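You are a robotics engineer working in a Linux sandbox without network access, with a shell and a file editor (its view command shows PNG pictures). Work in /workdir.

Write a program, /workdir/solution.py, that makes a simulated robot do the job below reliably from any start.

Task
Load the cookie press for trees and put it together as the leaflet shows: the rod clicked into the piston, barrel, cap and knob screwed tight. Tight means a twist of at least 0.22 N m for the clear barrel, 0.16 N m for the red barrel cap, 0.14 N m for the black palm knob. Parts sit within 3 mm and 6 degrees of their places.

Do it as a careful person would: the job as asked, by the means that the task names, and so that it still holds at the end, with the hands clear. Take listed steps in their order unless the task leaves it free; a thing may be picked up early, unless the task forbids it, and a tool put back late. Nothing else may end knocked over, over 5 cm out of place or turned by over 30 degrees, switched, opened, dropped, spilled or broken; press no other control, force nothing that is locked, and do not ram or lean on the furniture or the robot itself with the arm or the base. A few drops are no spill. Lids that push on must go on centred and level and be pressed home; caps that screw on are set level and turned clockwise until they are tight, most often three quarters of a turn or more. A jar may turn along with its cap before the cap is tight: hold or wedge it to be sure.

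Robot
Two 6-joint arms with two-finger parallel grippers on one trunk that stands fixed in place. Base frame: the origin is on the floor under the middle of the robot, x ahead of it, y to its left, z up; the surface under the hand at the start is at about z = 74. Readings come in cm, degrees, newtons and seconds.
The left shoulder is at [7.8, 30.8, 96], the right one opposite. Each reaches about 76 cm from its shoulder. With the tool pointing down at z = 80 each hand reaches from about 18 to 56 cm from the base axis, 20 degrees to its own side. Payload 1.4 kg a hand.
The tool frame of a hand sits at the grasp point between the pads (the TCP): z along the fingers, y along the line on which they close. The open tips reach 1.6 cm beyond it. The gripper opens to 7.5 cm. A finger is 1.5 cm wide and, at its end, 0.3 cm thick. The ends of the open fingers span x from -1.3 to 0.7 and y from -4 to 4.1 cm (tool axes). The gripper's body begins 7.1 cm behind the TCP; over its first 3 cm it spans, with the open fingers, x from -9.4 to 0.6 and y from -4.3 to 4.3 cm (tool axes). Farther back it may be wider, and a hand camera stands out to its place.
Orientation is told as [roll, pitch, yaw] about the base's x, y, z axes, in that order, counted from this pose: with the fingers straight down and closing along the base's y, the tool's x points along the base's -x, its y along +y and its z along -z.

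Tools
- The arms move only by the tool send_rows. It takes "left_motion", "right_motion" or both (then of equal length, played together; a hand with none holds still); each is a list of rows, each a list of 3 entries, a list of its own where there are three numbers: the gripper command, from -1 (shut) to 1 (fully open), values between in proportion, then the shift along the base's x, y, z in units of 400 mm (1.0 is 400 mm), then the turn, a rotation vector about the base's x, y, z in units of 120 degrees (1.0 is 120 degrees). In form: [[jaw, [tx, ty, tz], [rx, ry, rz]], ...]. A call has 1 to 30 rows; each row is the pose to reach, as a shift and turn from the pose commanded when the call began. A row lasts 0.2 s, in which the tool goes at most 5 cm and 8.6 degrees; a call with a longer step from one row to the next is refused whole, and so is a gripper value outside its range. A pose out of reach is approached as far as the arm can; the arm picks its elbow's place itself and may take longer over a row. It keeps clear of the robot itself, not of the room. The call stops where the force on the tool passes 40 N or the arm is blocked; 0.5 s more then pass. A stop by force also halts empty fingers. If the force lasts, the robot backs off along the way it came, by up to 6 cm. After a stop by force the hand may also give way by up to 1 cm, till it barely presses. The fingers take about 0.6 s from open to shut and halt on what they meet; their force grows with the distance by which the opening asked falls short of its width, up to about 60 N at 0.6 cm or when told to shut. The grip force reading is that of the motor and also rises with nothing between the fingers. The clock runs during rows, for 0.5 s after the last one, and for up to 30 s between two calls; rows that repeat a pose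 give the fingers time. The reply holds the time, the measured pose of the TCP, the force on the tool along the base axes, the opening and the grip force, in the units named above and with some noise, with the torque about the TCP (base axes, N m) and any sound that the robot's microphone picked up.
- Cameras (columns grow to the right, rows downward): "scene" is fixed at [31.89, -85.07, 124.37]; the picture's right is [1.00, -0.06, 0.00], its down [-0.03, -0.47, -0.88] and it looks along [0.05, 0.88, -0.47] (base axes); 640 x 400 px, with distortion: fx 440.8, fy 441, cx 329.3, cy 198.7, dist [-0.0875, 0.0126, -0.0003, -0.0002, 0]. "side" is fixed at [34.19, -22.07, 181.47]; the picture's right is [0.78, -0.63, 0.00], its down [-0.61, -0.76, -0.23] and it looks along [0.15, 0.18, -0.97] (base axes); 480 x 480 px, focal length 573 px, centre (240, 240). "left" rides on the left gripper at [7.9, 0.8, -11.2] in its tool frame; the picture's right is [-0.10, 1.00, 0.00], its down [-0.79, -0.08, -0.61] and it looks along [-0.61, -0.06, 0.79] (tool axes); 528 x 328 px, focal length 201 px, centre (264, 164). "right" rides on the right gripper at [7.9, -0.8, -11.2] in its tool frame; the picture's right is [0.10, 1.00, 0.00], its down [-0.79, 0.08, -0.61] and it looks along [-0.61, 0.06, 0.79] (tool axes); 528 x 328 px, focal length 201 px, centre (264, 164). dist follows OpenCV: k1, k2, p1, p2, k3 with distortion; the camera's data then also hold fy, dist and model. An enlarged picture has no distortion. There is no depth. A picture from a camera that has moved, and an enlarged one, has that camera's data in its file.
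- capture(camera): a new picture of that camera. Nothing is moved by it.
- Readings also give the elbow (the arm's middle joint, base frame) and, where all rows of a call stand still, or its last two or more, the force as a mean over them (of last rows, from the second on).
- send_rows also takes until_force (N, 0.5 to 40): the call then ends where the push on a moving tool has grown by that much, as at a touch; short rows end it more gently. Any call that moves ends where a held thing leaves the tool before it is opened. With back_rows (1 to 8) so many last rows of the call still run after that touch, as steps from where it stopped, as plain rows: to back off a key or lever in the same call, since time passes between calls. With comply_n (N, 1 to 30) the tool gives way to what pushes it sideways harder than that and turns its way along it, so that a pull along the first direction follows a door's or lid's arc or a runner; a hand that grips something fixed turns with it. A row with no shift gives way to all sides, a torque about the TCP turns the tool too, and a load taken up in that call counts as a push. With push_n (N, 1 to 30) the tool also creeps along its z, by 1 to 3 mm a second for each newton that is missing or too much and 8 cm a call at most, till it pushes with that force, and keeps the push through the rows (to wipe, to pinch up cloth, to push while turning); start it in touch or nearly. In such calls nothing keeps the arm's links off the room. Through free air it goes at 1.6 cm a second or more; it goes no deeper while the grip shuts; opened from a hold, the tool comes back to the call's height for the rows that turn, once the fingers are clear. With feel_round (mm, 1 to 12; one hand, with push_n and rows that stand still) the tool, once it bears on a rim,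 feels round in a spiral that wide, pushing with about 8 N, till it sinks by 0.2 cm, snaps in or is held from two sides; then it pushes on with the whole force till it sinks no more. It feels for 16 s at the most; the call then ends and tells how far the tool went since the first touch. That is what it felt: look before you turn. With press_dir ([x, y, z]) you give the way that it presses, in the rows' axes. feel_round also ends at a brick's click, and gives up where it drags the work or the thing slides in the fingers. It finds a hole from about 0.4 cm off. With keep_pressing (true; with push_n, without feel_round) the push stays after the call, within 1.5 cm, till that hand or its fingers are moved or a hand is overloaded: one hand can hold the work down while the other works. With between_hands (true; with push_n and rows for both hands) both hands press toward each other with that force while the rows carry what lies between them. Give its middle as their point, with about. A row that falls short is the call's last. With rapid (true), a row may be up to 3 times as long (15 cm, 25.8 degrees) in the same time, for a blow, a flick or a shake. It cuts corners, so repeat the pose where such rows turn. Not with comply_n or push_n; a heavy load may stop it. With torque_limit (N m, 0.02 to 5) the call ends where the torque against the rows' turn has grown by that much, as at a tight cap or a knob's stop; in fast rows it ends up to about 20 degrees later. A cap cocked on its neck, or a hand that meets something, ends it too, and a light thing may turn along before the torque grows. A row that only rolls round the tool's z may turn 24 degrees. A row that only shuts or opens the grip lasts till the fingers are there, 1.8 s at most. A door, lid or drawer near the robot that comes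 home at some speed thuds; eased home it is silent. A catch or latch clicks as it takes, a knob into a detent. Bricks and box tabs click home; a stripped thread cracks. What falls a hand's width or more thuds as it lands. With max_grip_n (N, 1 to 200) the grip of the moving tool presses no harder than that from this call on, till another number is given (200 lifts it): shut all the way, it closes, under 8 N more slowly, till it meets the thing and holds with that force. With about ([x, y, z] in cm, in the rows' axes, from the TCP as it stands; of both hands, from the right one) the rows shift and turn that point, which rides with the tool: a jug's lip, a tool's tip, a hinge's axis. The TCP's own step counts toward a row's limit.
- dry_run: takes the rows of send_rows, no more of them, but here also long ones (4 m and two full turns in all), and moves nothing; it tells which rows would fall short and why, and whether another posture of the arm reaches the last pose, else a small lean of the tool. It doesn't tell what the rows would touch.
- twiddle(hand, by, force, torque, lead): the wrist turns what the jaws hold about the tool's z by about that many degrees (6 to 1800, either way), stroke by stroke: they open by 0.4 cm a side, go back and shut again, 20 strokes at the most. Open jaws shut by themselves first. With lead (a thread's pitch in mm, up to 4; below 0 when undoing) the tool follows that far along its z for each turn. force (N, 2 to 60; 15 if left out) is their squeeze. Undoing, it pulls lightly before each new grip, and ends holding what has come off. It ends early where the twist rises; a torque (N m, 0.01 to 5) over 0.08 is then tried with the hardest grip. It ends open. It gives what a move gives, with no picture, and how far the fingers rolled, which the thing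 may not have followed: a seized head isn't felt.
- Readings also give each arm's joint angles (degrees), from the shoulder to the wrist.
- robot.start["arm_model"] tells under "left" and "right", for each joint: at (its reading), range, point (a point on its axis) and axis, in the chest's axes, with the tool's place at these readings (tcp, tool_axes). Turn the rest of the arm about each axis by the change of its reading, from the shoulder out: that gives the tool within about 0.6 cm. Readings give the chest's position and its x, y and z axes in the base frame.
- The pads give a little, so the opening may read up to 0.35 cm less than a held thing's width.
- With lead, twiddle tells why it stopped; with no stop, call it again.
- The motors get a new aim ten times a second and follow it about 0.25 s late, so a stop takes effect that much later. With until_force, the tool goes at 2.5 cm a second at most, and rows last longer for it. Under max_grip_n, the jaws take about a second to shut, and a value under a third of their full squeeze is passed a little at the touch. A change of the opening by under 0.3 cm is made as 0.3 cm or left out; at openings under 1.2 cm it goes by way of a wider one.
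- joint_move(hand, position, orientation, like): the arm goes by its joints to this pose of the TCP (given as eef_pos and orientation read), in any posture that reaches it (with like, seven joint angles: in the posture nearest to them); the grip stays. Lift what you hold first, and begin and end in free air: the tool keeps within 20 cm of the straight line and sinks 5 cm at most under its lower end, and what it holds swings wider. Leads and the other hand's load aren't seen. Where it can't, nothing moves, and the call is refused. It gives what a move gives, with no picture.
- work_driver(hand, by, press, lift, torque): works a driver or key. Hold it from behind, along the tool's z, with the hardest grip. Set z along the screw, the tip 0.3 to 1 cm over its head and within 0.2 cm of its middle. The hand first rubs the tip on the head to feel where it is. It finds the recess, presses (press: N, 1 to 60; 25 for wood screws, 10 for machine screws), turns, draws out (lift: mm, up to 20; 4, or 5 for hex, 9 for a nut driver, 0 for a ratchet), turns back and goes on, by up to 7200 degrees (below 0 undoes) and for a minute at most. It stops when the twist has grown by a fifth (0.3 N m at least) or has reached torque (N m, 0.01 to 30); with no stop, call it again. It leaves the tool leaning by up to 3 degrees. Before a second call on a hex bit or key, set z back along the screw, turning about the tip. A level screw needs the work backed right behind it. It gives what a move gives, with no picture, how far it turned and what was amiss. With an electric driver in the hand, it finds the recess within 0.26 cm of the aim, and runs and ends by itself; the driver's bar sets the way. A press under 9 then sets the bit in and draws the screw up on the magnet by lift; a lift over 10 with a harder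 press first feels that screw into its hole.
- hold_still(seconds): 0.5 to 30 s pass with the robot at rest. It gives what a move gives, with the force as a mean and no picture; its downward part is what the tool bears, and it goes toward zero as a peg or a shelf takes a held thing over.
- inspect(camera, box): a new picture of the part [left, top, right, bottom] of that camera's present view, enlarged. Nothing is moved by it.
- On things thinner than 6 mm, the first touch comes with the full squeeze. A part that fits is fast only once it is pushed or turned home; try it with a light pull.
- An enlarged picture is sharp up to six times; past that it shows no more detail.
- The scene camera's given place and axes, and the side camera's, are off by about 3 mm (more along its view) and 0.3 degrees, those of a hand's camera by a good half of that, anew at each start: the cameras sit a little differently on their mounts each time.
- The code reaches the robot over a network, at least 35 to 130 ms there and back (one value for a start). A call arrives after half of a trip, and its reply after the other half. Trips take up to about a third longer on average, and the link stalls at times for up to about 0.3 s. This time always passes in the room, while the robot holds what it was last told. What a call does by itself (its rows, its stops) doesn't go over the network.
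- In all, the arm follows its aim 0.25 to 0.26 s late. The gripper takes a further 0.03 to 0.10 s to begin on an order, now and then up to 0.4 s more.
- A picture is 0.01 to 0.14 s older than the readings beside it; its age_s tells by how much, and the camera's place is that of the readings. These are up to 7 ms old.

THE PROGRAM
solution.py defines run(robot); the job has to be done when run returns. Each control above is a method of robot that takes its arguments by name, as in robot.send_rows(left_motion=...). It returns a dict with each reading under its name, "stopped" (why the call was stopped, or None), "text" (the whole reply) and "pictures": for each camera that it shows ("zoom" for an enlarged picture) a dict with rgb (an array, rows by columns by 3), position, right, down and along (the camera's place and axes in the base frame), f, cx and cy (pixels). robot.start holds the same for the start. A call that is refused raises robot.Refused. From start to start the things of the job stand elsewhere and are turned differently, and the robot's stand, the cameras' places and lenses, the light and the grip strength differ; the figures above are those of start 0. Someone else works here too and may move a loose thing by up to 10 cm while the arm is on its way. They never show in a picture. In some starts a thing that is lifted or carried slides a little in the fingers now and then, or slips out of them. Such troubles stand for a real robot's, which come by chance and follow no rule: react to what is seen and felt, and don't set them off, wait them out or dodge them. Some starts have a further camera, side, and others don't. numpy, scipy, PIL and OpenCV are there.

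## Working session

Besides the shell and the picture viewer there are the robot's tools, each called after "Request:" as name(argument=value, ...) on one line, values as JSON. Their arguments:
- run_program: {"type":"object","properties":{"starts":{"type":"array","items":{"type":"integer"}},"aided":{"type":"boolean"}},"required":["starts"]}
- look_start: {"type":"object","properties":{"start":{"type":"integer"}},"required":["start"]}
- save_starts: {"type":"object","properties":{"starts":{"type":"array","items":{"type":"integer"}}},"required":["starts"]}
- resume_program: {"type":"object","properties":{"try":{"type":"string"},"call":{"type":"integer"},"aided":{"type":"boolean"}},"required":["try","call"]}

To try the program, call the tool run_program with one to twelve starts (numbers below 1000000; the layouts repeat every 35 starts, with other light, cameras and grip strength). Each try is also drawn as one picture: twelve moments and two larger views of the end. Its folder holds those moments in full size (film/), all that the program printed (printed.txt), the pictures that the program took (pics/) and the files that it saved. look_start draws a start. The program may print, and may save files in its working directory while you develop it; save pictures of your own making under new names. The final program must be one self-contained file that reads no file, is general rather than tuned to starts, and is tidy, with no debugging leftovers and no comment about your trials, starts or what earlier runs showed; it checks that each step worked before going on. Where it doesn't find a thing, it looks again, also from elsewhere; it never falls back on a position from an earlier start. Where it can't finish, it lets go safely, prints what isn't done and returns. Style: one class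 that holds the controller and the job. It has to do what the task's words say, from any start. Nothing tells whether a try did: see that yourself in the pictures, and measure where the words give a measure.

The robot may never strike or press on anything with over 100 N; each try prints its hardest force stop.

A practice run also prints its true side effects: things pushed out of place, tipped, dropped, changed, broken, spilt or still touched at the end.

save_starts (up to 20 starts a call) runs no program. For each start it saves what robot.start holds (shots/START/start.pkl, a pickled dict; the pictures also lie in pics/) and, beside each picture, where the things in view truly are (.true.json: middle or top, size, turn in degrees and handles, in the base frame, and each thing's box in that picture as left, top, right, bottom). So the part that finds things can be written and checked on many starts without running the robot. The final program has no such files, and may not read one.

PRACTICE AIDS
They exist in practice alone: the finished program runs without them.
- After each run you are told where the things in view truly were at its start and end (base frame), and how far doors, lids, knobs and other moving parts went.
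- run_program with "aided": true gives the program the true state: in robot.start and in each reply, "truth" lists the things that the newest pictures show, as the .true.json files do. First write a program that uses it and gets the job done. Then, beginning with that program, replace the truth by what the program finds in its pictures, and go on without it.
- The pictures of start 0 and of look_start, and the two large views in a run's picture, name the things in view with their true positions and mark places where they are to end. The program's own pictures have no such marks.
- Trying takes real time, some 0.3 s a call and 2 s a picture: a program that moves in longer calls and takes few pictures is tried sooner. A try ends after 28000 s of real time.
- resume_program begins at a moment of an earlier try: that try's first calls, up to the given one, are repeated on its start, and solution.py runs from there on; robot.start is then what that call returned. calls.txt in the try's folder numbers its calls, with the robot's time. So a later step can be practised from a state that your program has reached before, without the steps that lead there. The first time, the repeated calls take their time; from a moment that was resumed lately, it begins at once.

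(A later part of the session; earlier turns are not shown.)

```bash
cd /workdir; ls runs | tail -12; ./ev 047 "" 200 14 | head -150
```

```text
044_start34
045_start22
045_start27
046_start34
047_start0
047_start1
047_start2
047_start3
047_start4
047_start5
047_start6
047_start7
== 047_start0
FORGET rod lose
INJECT rod
FORGET knob lose
INJECT knob
FORGET rod lose
TROUBLE the knob is nowhere to be seen | find:1448 < fetch:1724 < fetch:119 < regain:23
CRASH Traceback (most recent call last):
END t514 calls 301
== 047_start1
FORGET knob lose
INJECT knob
FORGET knob lose
FORGET rod lose
INJECT rod
END t241 calls 181
== 047_start2
FORGET rod lose
INJECT rod
FORGET rod lose
TROUBLE no hand can take the rod | roll_closer:1680 < fetch:1734 < fetch:119 < regain:23
TROUBLE the left hand shut to 0.0 cm instead of 1.1 | clasp:1533 < take:1563 < take:95 < fetch:1732 < fetch:119 < regain:23
FORGET rod lose
TROUBLE the rod has been moved | take:1550 < take:95 < fetch:1732 < fetch:119 < regain:23
FORGET rod lose
TROUBLE the rod has been moved | take:1550 < take:95 < fetch:1732 < fetch:119 < regain:23
FORGET rod lose
TROUBLE the rod is not where it was | check:1517 < take:1551 < take:95 < fetch:1732 < fetch:119 < regain:23
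STALE right [-0.73 -1.54 -1.99] [0.8 2.4 2.4]
TROUBLE the right hand shut to 2.0 cm instead of 1.1 | clasp:1533 < take:1563 < take:95 < fetch:1732 < fetch:119 < regain:23
STALE right [-1.95 -1.55 -2.64] [3.1 0.5 3.5]
== 047_start3
FORGET knob lose
INJECT knob
TROUBLE the knob is nowhere to be seen | find:1448 < fetch:1724 < fetch:119 < regain:23
CRASH Traceback (most recent call last):
END t501 calls 283
== 047_start4
FORGET rod lose
INJECT rod
FORGET rod lose
TROUBLE the rod slipped out of the left hand | mind_load:1134 < play:1103 < play:114 < follow:1148 < glide:1156 < shift:1159 < lift:1572 < take:1565 < take:95 < fetch:1732 < fetch:119 < regain:23
FORGET knob lose
INJECT knob
FORGET knob lose
TROUBLE the knob can't be got into a hand | fetch:1735 < fetch:119 < regain:23
FORGET knob lose
TROUBLE no hand can take the knob | roll_closer:1680 < fetch:1734 < fetch:119 < regain:23
FORGET knob lose
TROUBLE no hand can take the knob | roll_closer:1680 < fetch:1734 < fetch:119 < regain:23
FORGET knob lose
TROUBLE no hand can take the knob | roll_closer:1680 < fetch:1734 < fetch:119 < regain:23
== 047_start5
FORGET knob lose
INJECT knob
FORGET collar lose
FORGET knob lose
TROUBLE no hand can take the knob | roll_closer:1680 < fetch:1734 < fetch:119 < regain:23
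FORGET knob lose
TROUBLE no hand can take the knob | roll_closer:1680 < fetch:1734 < fetch:119 < regain:23
FORGET knob lose
TROUBLE no hand can take the knob | roll_closer:1680 < fetch:1734 < fetch:119 < regain:23
FORGET knob lose
TROUBLE no hand can take the knob | roll_closer:1680 < fetch:1734 < fetch:119 < regain:23
FORGET knob lose
TROUBLE no hand can take the knob | roll_closer:1680 < fetch:1734 < fetch:119 < regain:23
FORGET knob lose
== 047_start6
FORGET rod lose
INJECT rod
FORGET rod lose
TROUBLE no hand can take the rod | roll_closer:1680 < fetch:1734 < fetch:119 < regain:23
FORGET rod lose
TROUBLE no hand can take the rod | roll_closer:1680 < fetch:1734 < fetch:119 < regain:23
FORGET rod lose
TROUBLE no hand can take the rod | roll_closer:1680 < fetch:1734 < fetch:119 < regain:23
FORGET rod lose
TROUBLE no hand can take the rod | roll_closer:1680 < fetch:1734 < fetch:119 < regain:23
FORGET rod lose
TROUBLE no hand can take the rod | roll_closer:1680 < fetch:1734 < fetch:119 < regain:23
FORGET rod lose
TROUBLE no hand can take the rod | roll_closer:1680 < fetch:1734 < fetch:119 < regain:23
== 047_start7
FORGET knob lose
TROUBLE the knob has been moved | take:1550 < take:95 < fetch:1732 < fetch:119 < drop:20
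FORGET knob lose
TROUBLE the knob has been moved | take:1550 < take:95 < fetch:1732 < fetch:119 < drop:20
FORGET knob lose
INJECT knob
TROUBLE the knob is nowhere to be seen | find:1448 < fetch:1724 < fetch:119 < regain:23
CRASH Traceback (most recent call last):
END t544 calls 321
```

```bash
cd /workdir; cat job.py; cat dev.py | head -80; wc src/*.py press.py
```

```text
import sys; sys.path.insert(0,'/workdir')
from dev import *
def run(robot):
    Job(robot).main()
import os
os.environ.setdefault('OPENBLAS_NUM_THREADS','1')
import pickle,time,sys,traceback
import numpy as np, cv2
cv2.setNumThreads(1)
import press
from press import *
np.set_printoptions(precision=2,suppress=True,linewidth=170)
NAMES={'foot ring':'ring','green tree disc':'disc','dough log':'dough','white piston':'piston','orange stop collar':'collar','clear barrel':'barrel','steel rod':'rod','red barrel cap':'cap','black palm knob':'knob','yellow star disc':'star','pink heart disc':'heart','white coaster':'coaster','leaflet':'leaflet'}
def truth_pose(t):
    S=SHAPES[NAMES[t['name']]]; c=np.array(t['centre'],float)
    if t['tilt']>45: ax=heading(np.radians(t['yaw']))
    else: ax=UP; c[2]=t['foot_top_z'][0]+S.height/2
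    return c-ax*S.height/2,along(ax)
T0=time.time(); LIMIT=[65]
class TimeUp(Exception): pass
class Proxy:
    def __init__(s,robot,n=0):
        s.r=robot; s.start=robot.start; s.Refused=robot.Refused; s.n=n; s.f=open('log.txt','w',buffering=1); s.truth={}; s.t=robot.start.get('time_s',0)
        s.keep(robot.start)
    def keep(s,r):
        for t in r.get('truth') or []: s.truth[NAMES.get(t['name'],t['name'])]=t
    def log(s,*a): print(*a,file=s.f)
    def __getattr__(s,name):
        def call(**kw):
            if time.time()-T0>60*LIMIT[0]: raise TimeUp()
            try: r=getattr(s.r,name)(**kw)
            except s.Refused as e:
                s.log('REFUSED',name,e); raise
            s.n+=1; s.keep(r); s.t=r.get('time_s',s.t)
            if name not in('capture','inspect'):
                h=kw.get('hand') or ('left' if 'left_motion' in kw else 'right')
                m=kw.get(h+'_motion'); o={k:v for k,v in kw.items() if 'motion' not in k}
                extra={k:v for k,v in r.items() if not k.startswith(('left_','right_','chest')) and 'allow' not in k and k not in('text','pictures','truth','time_s','stopped','stops so far')}
                if h+'_eef_pos' in r:
                    s.log('#%d t%.0f %s %s'%(s.n,s.t,name[:4],h[0]),('n%d j%.2f d%s'%(len(m),m[-1][0],np.array(m[-1][1])*40) if m else ''),o or '','p',r[h+'_eef_pos'],'F',r[h+'_contact_force'],'T',r[h+'_wrist_torque'],'w',r[h+'_gripper_width'],'g',r[h+'_grasp_force'],r['stopped'] or '',extra or '')
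                if os.environ.get('VERB') or s.__dict__.get('verbose'): s.log('    TEXT',[l for l in r['text'].split('\n') if not l.startswith(('left','right','chest','time_s','truth'))])
            return r
        return call
class Dev(press.CookiePress):
    overlays=True
    def __init__(s,robot):
        super().__init__(Proxy(robot)); os.makedirs('ov',exist_ok=True)
    @classmethod
    def resume(cls,robot,path):
        s=cls.__new__(cls); d=pickle.load(open(path,'rb')); n=d.pop('_n'); s.__dict__.update(d); s.robot=Proxy(robot,n); os.makedirs('ov',exist_ok=True)
        for k,f in s.frames.items(): f.shape=f.shape and SHAPES.get(k)
        return s
    def log(s,*a): s.robot.log(*a)
    def checkpoint(s,tag,quiet=False):
        d={k:v for k,v in s.__dict__.items() if k not in('robot','last_fit')}; d['_n']=s.robot.n
        pickle.dump(d,open('ck_%s.pkl'%tag,'wb')); s.log('CHECKPOINT',tag,'call',s.robot.n)
    def from_truth(s):
        for n,t in s.robot.truth.items():
            if n in SHAPES and n!='leaflet': s.add(n,None,truth_pose(t),[.06,.06,.02,.002,.002,.02])
        if 'rod' in s.frames: s.add('holder',None,(s.pose('rod')[0]-.6*UP,np.eye(3)),[.1,.1,.02,.002,.002,.02])
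    def rest(s,name,p,R,doubt): s.add(name,None,(p,R),[doubt,doubt,.03,.004,.004,doubt/5*(abs(R[2,2])<.5)])
    def show(s,name):
        p,R=s.pose(name); t=s.robot.truth.get(name); c=p+R[:,2]*SHAPES[name].height/2
        return '%s c%s tilt %.1f'%(name,c,angle_between(R[:,2],UP)/DEG)+(' true %s tilt %s yaw %s'%(t['centre'],t['tilt'],t['yaw']) if t else '')
    def draw(s,view,names,tag):
        im=view.rgb.copy(); view.pose=s.pose(view.camera)
        for name in names:
            pose=s.pose(name); e=visible_outline(view,SHAPES[name],pose,lambda p:s.hidden(view.pose[0],p,name),260)
            for x,y in np.round(project(view,e.points@pose[1].T+pose[0])).astype(int): im[y:y+1,x:x+1]=(0,255,0) if name!='disc' else (255,0,255)
        cv2.putText(im,tag,(3,im.shape[0]-6),0,.45,(255,255,0),1)
        cv2.imwrite('ov/%03d_%s.png'%(s.robot.n,names[0] if names else 'x'),im[...,::-1])
    def fit(s,view,name):
        s.last_fit=super().fit(view,name); return s.last_fit
    def measure(s,view,name):
        t=time.process_time(); ok=super().measure(view,name); f=s.last_fit
        if f is None: return ok
        tag='%s %s '%(view.camera[:5],name)+('none' if f is None else 'sup %.2f sur %.0f m%.1f sh%.1f'%(f.support,f.surprise,f.match,f.share))+('' if ok else ' REJECT')
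        s.log('  @%d'%s.robot.n,tag,'' if f is None else 'd%s r%s'%(f.motion[:3],f.motion[3:]/DEG),s.show(name),'%.2fs'%(time.process_time()-t))
        if s.overlays:
            old=s.frames[name].pose
            if not ok and f is not None:
                base=s.pose(s.frames[name].parent); s.frames[name].pose=compose(invert(base),nudged(s.pose(name),f.motion))
            s.draw(view,[name],tag); s.frames[name].pose=old
        return ok
   366   2149  15590 src/p1_head.py
   315   2177  16497 src/p2_fit.py
   188   1353   9292 src/p3_space.py
   325   1790  15883 src/p4_core.py
    96    664   5539 src/p5a_route.py
   176   1119   9581 src/p5b_find.py
   269   1632  14224 src/p6_grasp.py
   499   2587  23979 src/p7_job.py
  2234  13471 110585 press.py
  4468  26942 221170 total
```

```bash
cd /workdir; for k in 0 3 7 6 2; do echo "== $k"; grep -n "RESULT\|TURNOVER\|STUB\|INJECT\|sound" runs/047_start$k/log.txt | cut -c1-260 | head -14; done; cat exdrop.py
```

```text
== 0
90:INJECT rod
122:   STUB scene camera 1.6
123:   STUB scene camera 38.9
124:STUBFLIP False
136:RESULT rod c[31.18 -3.16 91.55] tilt 1.6 true [31.1, -3.2, 91.0] tilt 3 yaw -18.0
176:INJECT knob
1038:    spot=s.__dict__.setdefault('spot',s.free_spots('ring',1)[0]); goal=((spot+10*UP,np.eye(3)),2,[]); hand=s.fetch(name,goal); s.bring(hand,*goal); s.robot.capture(camera='scene'); s.log('RESULT',s.show(name))
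== 3
82:INJECT knob
942:    spot=s.__dict__.setdefault('spot',s.free_spots('ring',1)[0]); goal=((spot+10*UP,np.eye(3)),2,[]); hand=s.fetch(name,goal); s.bring(hand,*goal); s.robot.capture(camera='scene'); s.log('RESULT',s.show(name))
== 7
120:INJECT knob
1331:    spot=s.__dict__.setdefault('spot',s.free_spots('ring',1)[0]); goal=((spot+10*UP,np.eye(3)),2,[]); hand=s.fetch(name,goal); s.bring(hand,*goal); s.robot.capture(camera='scene'); s.log('RESULT',s.show(name))
== 6
91:INJECT rod
226:   STUB right camera 3.0
227:   STUB right camera 37.6
228:STUBFLIP False
239:RESULT rod c[30.95  2.96 91.3 ] tilt 2.4 true [30.6, 2.9, 90.9] tilt 4 yaw 15.0
281:INJECT cap
302:TURNOVER cap c[34.52  2.56 75.07] tilt 179.8 true [34.3, 2.7, 75.0] tilt 180 yaw -165.0
342:TURNOVER cap c[30.89  7.97 75.07] tilt 179.8 true [30.7, 8.0, 75.0] tilt 180 yaw -137.0
380:TURNOVER cap c[30.99  7.84 75.06] tilt 179.9 true [30.8, 8.0, 75.0] tilt 180 yaw -133.0
415:TURNOVER cap c[34.11  7.37 75.04] tilt 179.6 true [34.1, 7.3, 75.0] tilt 180 yaw -129.0
451:TURNOVER cap c[34.79  6.9  75.06] tilt 179.7 true [34.6, 7.0, 75.0] tilt 180 yaw -126.0
491:TURNOVER cap c[34.35  7.15 75.05] tilt 179.7 true [34.2, 7.2, 75.0] tilt 180 yaw -127.0
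529:TURNOVER cap c[34.29  6.84 75.07] tilt 179.6 true [34.1, 7.0, 75.0] tilt 180 yaw -126.0
570:TURNOVER cap c[35.13  6.4  75.06] tilt 179.7 true [35.0, 6.6, 75.0] tilt 180 yaw -126.0
== 2
91:INJECT rod
200:   STUB left camera 10.1
201:   STUB left camera 28.8
202:   STUB scene camera 14.4
203:   STUB scene camera 9.4
204:STUBFLIP False
228:   STUB left camera 7.7
229:   STUB left camera 22.5
230:   STUB scene camera 9.9
231:   STUB scene camera 11.2
232:STUBFLIP False
251:   STUB left camera 7.6
252:   STUB left camera 25.2
253:   STUB scene camera 8.5
from dev import *
class X(Job):
    def mind_stub(s):
        old=press.stub_contrast
        def spy(v,e,o): r=old(v,e,o); s.log('   STUB',v.camera,'%.1f'%r); return r
        press.stub_contrast=spy
        try: r=super().mind_stub()
        finally: press.stub_contrast=old
        s.log('STUBFLIP',r); return r
    def turn_over(s,name): s.log('TURNOVER',s.show(name)); super().turn_over(name)
    def drop(s,name):
        rng=s.rng; s.find(name); shape=SHAPES[name]; spots=s.free_spots(name,4); spots=[spots[rng.integers(len(spots))]]+spots
        if name in('cap','piston'):
            band=shape.profile[shape.profile[:,0]>shape.radius-.09].mean(0)
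            goals=[((q+9*UP-band[1]*along(a)[:,2],along(a)),0,[]) for q in spots[:2] for a in unit(heading(SPINS[::4])-.6*UP)]
            plan=s.choose(name,s.pose(name),holds(band[1],.9,47,42),goals,2*band[0])
            if not plan: return s.log('NOPLAN to invert',name)
            s.take(name,plan); hand=plan.hand; s.bring(hand,*plan.goal)
        else:
            goal=((spots[0]+rng.uniform(8,16)*UP,along(UP+rng.normal(size=3)*.2)),1,[]); hand=s.fetch(name,goal); s.bring(hand,*goal)
        s.let_go(hand,.8); s.lose(name); s.fallen.add(name); s.log('INJECT',name); s.recover()
    def regain(s,name):
        spot=s.__dict__.setdefault('spot',s.free_spots('ring',1)[0]); goal=((spot+10*UP,np.eye(3)),2,[]); hand=s.fetch(name,goal); s.bring(hand,*goal); s.robot.capture(camera='scene'); s.log('RESULT',s.show(name))
    def stow(s,name):
        hand=s.root(name)
        if hand in HANDS:
            if name=='rod':
                s.find('holder'); s.set_down(hand,(s.pose('holder')[0]+.6*UP,np.eye(3))) if 0 else s.put_aside(hand,((s.spot+10*UP,np.eye(3)),2,[]))
            else: s.set_down(hand,(s.free_spots(name,3)[-1],np.eye(3)))
    def steps(s): return [('survey',s.survey)]+[(f.__name__+' '+n,f,n) for n in s.names for f in (s.drop,s.regain,s.stow)]
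    def attempt(s,title,step,*a):
        super().attempt(title,step,*a); return True
def run(robot,names):
    s=X(robot); k=which(robot); s.rng=np.random.default_rng(k); s.names=names[k%len(names)]; LIMIT[0]=17; s.main()
```

```bash
cd /workdir; cat src/p6_grasp.py
```

```text
    # ---- taking and setting down

    def merits(self, hand, pose, grip, opening, rise, ignore):
        """How well the hand can come down by the rise to each spin of a grip on a part."""
        p, R = spun(pose, grip, SPINS)
        raised = grounding(p, R, opening)
        stages = [joint_readings(self.arms[hand], p + np.outer(raised, UP) + share * rise * way_out(R), R)
                  for share in (0, 0.4, 1)]
        leeway = np.min([self.leeway(hand, *stage) for stage in stages], 0)
        merit, usable = np.full(len(SPINS), -np.inf), np.flatnonzero(leeway > 3)
        if len(usable):
            spheres, ignore = hand_spheres(opening), [other_hand(hand), *ignore]
            gap = np.min([self.clearance(hand, angles[usable], spheres, ignore) for angles, _ in stages], 0)
            merit[usable] = (np.where(gap > 0.1, 2 * np.sqrt(np.clip(gap, 0, 2.5)), -np.inf)
                             + np.minimum(leeway[usable], 20) / 10
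                             - abs(stages[0][0][usable, 4:]).sum(1) / 3)
        return merit - 4 * raised + self.variety * self.random.standard_normal(len(SPINS))

    def stance(self, hand, pose, hold, opening, rise, ignore):
        """The merit of the best way to have a part at this pose with this hold, and the tool's
        pose in the part's frame for it."""
        merit = self.merits(hand, pose, invert(hold), opening, rise, ignore)
        return merit.max(), turned(invert(hold), np.zeros(3), turn(SPINS[merit.argmax()] * UP))

    def choose(self, name, pose, choices, goals, width=None):
        """The best hand and hold to take a part from this pose to one of the goals, or None.
        A goal is a pose, the rise above it that is needed, and the parts to be ignored there."""
        width, plans = width or FITS[name].width, []
        ends = [pose, upended(SHAPES[name], pose)][:1 + FITS[name].two_way]
        if name == "barrel":
            ends = [end for end in ends if end[1][:, 2] @ self.barrel_top > -0.3]
        near = self.stack(name) + ["holder"] * (name == "rod")
        opening = min(width + 2, FULL_OPENING)
        for hand in HANDS:
            for rank, hold in enumerate(choices):
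                takes = [self.stance(hand, end, hold, opening, 5, near) + (end,) for end in ends]
                merit, grip, end = max(takes, key=lambda take: take[0])
                for goal in goals if merit > -np.inf else ():
                    there = self.stance(hand, goal[0], hold, width + 1, goal[1], [name] + goal[2])[0]
                    plans.append(Record(merit=merit + there - 0.3 * rank, hand=hand, grip=grip,
                                        pose=end, width=width, opening=opening, near=near, goal=goal))
        return best(plans)

    def check(self, camera, *names, needed=False):
        """Makes sure that a loose part or a stack is still about where it was, and measures it.
        Unless that is needed, it may be out of sight."""
        seen = self.verify([camera, "scene"], names)
        if seen is False or needed and not seen:
            self.lose(self.root(names[0]))
            raise Trouble(f"the {names[0]} is not where it was")

    def check_load(self, hand):
        """Measures how the held part sits in the fingers, in which it may have slid."""
        name = self.arms[hand].held
        for doubt in (0.04, 0.5):
            self.loosen(name, [doubt, 0.02, doubt, 0.005, doubt / 3, 0.005])
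            if any([self.look(hand, part) for part in self.stack(name)]):
                return
        raise Trouble(f"the {name} is not seen in the {hand} hand")

    def clasp(self, hand, width, squeeze):
        """Shuts the fingers on something that should be so wide."""
        arm = self.arms[hand]
        self.set_jaw(hand, 0, squeeze)
        if abs(arm.opening - width) > 0.45:
            raise Trouble(f"the {hand} hand shut to {arm.opening} cm instead of {width}")
        arm.width = arm.opening

    def take(self, name, plan):
        """Picks a part up as planned, looking at it anew on the way down."""
        hand, frame = plan.hand, self.frames[name]
        frame.pose = plan.pose

        def above(rise):
            pose = compose(self.pose(name), plan.grip)
            return shifted(pose, rise * way_out(pose[1]) + grounding(*pose, plan.opening) * UP)

        self.park(other_hand(hand))
        self.set_jaw(hand, plan.opening)
        self.travel(hand, above(5))
        self.scan(hand)
        if self.frames[name] is not frame or not frame.shape:
            raise Trouble(f"the {name} has been moved")
        self.check(hand, name, needed=True)
        self.look("scene", name)
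        if name == "rod" and name in self.fallen and self.pose(name)[1][2, 2] < 0.8 and self.mind_stub():
            return
        if self.clearance(hand, self.line(hand, above(5), above(0)), self.carried(hand), plan.near).min() < -0.3:
            raise Trouble(f"something is in the way to the {name}")
        self.glide(hand, above(1.2))
        self.check(hand, name)
        self.glide(hand, above(0), 0.6)
        self.settle(hand, above(0), 0.15, 1.5 if name in ("disc", "piston", "cap") else 0.5)
        if grounding(*above(-0.1), plan.opening) > 0.09:
            self.push(hand, 3)
        self.clasp(hand, plan.width, FITS[name].squeeze)
        self.relax(hand)
        self.lift(hand, name, 5)

    def lift(self, hand, name, rise):
        """Lifts a part or a stack that the fingers have shut on."""
        self.attach(name, hand)
        self.arms[hand].held = name
        self.loosen(name, [0.1, 0.15, 0.1, 2 * DEG, 2 * DEG, 2 * DEG])
        self.shift(hand, rise * UP)
        self.check_load(hand)

    def let_go(self, hand, margin=1.2):
        """Opens the fingers by the margin; what they held stays where it is."""
        arm = self.arms[hand]
        self.relax(hand)
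        if arm.held:
            self.attach(arm.held, None)
            self.loosen(arm.held, [0.15, 0.15, 0.1, DEG, DEG, DEG])
            arm.held = None
        self.set_jaw(hand, arm.opening + margin)

    def holding(self, hand, point, axis=UP):
        """The tool's pose that puts the held part's foot at the point, with its axis as given."""
        p, R = self.pose(self.arms[hand].held)
        return shifted(turned(self.pose(hand), p, swing(R[:, 2], axis)), point - p)

    def bring(self, hand, goal, rise, ignore):
        """Carries the held part to so high above the goal."""
        arm = self.arms[hand]
        merit, grip = self.stance(hand, goal, self.frames[arm.held].pose, arm.width + 1, rise, ignore)
        if merit == -np.inf:
            raise Trouble(f"the {hand} hand can't bring the {arm.held} to its place")
        self.travel(hand, shifted(compose(goal, grip), rise * UP))
        self.check_load(hand)

    def lower(self, hand, goal):
        """Lowers the held part onto the table at the goal, and lets it go."""
        arm, name, axis = self.arms[hand], self.arms[hand].held, goal[1][:, 2]
        self.glide(hand, self.holding(hand, goal[0] + 0.8 * UP, axis))
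        self.check_load(hand)
        for _ in range(6):
            self.glide(hand, self.holding(hand, goal[0] - 0.25 * UP, axis), 0.4)
            if arm.force[2] > 1.5:
                break
        self.let_go(hand, 2)
        self.add(name, None, (np.r_[self.pose(name)[0][:2], goal[0][2]], goal[1]),
                 [0.3, 0.3, 0.03, 0.004, 0.004, 0.06 * (abs(axis[2]) < 0.5)])

    def set_down(self, hand, goal):
        """Carries the held part to a goal on the table and leaves it there."""
        name = self.arms[hand].held
        self.bring(hand, shifted(goal, 0.5 * UP), 3, [])
        self.lower(hand, goal)
        if name == "barrel" and self.barrel_top.any():
            self.barrel_top = goal[1][:, 2]
        self.retreat(hand)
        self.check(hand, *self.stack(name))

    def layovers(self, name):
        """Poses in which a part can rest on the free table."""
        shape, poses = SHAPES[name], []
        for spot in self.free_spots(name, 8):
            poses += [(spot, np.eye(3))] * (name != "rod")
            for axis in heading(np.arange(0, 360, 45) * DEG) if name in ("barrel", "rod") else ():
                poses.append((spot + shape.radius * UP - axis * shape.height / 2, along(axis)))
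        return [pose for pose in poses
                if self.gap_at(body_spheres(shape, pose)[:, :3], self.stack(name)).min() > 1.5]

    def onward(self, name, pose, goal):
        """The merit of the best way on from a layover to the goal."""
        top, self.barrel_top = self.barrel_top, pose[1][:, 2] * self.barrel_top.any()
        plan = self.choose(name, pose, FITS[name].good, [goal])
        self.barrel_top = top
        return plan.merit if plan else -np.inf

    def serves(self, hand, goal):
        """Whether the part sits in the fingers in a way in which it can be brought to the goal."""
        arm = self.arms[hand]
        shape, hold = SHAPES[arm.held], self.frames[arm.held].pose
        return (any(np.linalg.norm(middle(shape, hold) - middle(shape, good)) < 1.5
                    and angle_between(hold[1][:, 2], good[1][:, 2]) < 20 * DEG
                    for good in FITS[arm.held].good)
                and self.stance(hand, goal[0], hold, arm.width + 1, *goal[1:])[0] > -np.inf)

    def put_aside(self, hand, goal):
        """Sets the held part down where it can be taken with a better hold or by the other hand."""
        arm, plans = self.arms[hand], []
        for pose in self.layovers(arm.held):
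            merit = self.stance(hand, shifted(pose, 0.5 * UP), self.frames[arm.held].pose, arm.width + 2, 3, [])[0]
            if merit > -np.inf:
                plans.append(Record(merit=merit + max(self.onward(arm.held, pose, goal), -20), pose=pose))
        if not plans:
            raise Trouble(f"the {hand} hand can't set the {arm.held} down")
        self.set_down(hand, best(plans).pose)

    def rollings(self, name):
        """Ways to lay the shut fingers over a lying part, by some overlap, and roll it towards their arm."""
        shape, pose = SHAPES[name], self.pose(name)
        for hand, overlap, end in product(HANDS, (1, 2, 3, 4), (pose, upended(shape, pose))):
            hold = np.array([shape.radius + 0.7, -shape.height / 2, TIP - overlap]), turn([-90 * DEG, 0, 0])
            p, R = spun(end, invert(hold), SPINS)
            merit = self.merits(hand, end, invert(hold), 0, 3, [name])
            merit[(R[:, 2, 0] > -0.75) | (R[:, 2, 2] > -0.25)] = -np.inf
            k = merit.argmax()
            back = -unit(R[k, :, 2] * [1, 1, 0] + 1e-9)
            rolled = body_spheres(shape, shifted(pose, (overlap + 1.5) * back))[:, :3]
            if self.gap_at(rolled, [name]).min() > 0.5 and np.linalg.norm(p[k] - self.arms[hand].foot) > 50:
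                yield Record(merit=merit[k] + overlap, hand=hand, grip=compose(invert(pose), (p[k], R[k])),
                             stroke=(2 * overlap + 2.5) * back - overlap * R[k, 2, 2] * UP,
                             roll=(overlap + 1.3) * back)

    def roll_closer(self, name):
        """Rolls a thick part that lies out of reach a little way in."""
        plan = SHAPES[name].radius > 2 and abs(self.pose(name)[1][2, 2]) < 0.5 and best(self.rollings(name))
        if not plan:
            self.lose(name)
            raise Trouble(f"no hand can take the {name}")
        hand, arm = plan.hand, self.arms[plan.hand]
        self.park(other_hand(hand))
        self.set_jaw(hand, 0, 8)
        self.travel(hand, shifted(compose(self.pose(name), plan.grip), 3 * UP))
        self.check(hand, name, needed=True)
        start = compose(self.pose(name), plan.grip)
        self.settle(hand, start, 0.3)
        path = pressing(arm, self.line(hand, start, shifted(start, plan.stroke)), -4 * UP)
        self.follow(hand, np.vstack([arm.aim, path]), 0.5)
        self.relax(hand)
        self.shift(hand, 4 * UP)
        self.add(name, None, shifted(self.pose(name), plan.roll), [1, 1, 0.03, 0.05, 0.05, 0.1])
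        self.check(hand, name)

    def turn_over(self, name):
        """Takes a part that lies upside down with the hand leaning one way, leans the hand the other
        way and lets the part topple onto its foot. Where there is no room, it is moved first."""
        shape = SHAPES[name]
        band = shape.profile[shape.profile[:, 0] > shape.radius - 0.09].mean(0)
        leaning = [along(axis) for axis in unit(heading(SPINS[::4]) + 0.62 * UP)]
        for tilts, turns, height in (((130, 137, 145), leaning, 7.5), ((130, 137, 145), leaning, 9),
                                     ((180, 165, 150, 195), [TOOL_DOWN], shape.height + 1)):
            goals = [((spot + height * UP - band[1] * R[:, 2], R), 0, [])
                     for spot in self.free_spots(name, 2) for R in turns]
            plan = self.choose(name, self.pose(name), holds(band[1], 0.6, *tilts), goals, 2 * band[0])
            if plan:
                self.take(name, plan)
                self.bring(plan.hand, *plan.goal)
                self.let_go(plan.hand, 2.5)
                self.lose(name)
                return self.park(plan.hand)
        self.lose(name)
        raise Trouble(f"no hand can turn the {name} over")

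    def fetch(self, name, goal):
        """Gets a part into a hand that can take it to the goal, if need be by way of the table."""
        for _ in range(7):
            hand = self.root(name)
            if hand in HANDS and self.serves(hand, goal):
                return hand
            if hand in HANDS:
                self.put_aside(hand, goal)
                continue
            self.find(name)
            if self.pose(name)[1][2, 2] < -0.5 and name in self.fallen and not FITS[name].two_way:
                self.turn_over(name)
                continue
            plan = self.choose(name, self.pose(name), FITS[name].good, [goal]) or self.choose(
                name, self.pose(name), FITS[name].spare,
                [(pose, 3, []) for pose in self.layovers(name) if self.onward(name, pose, goal) > -np.inf])
            if plan:
                self.take(name, plan)
            else:
                self.roll_closer(name)
        raise Trouble(f"the {name} can't be got into a hand")
```

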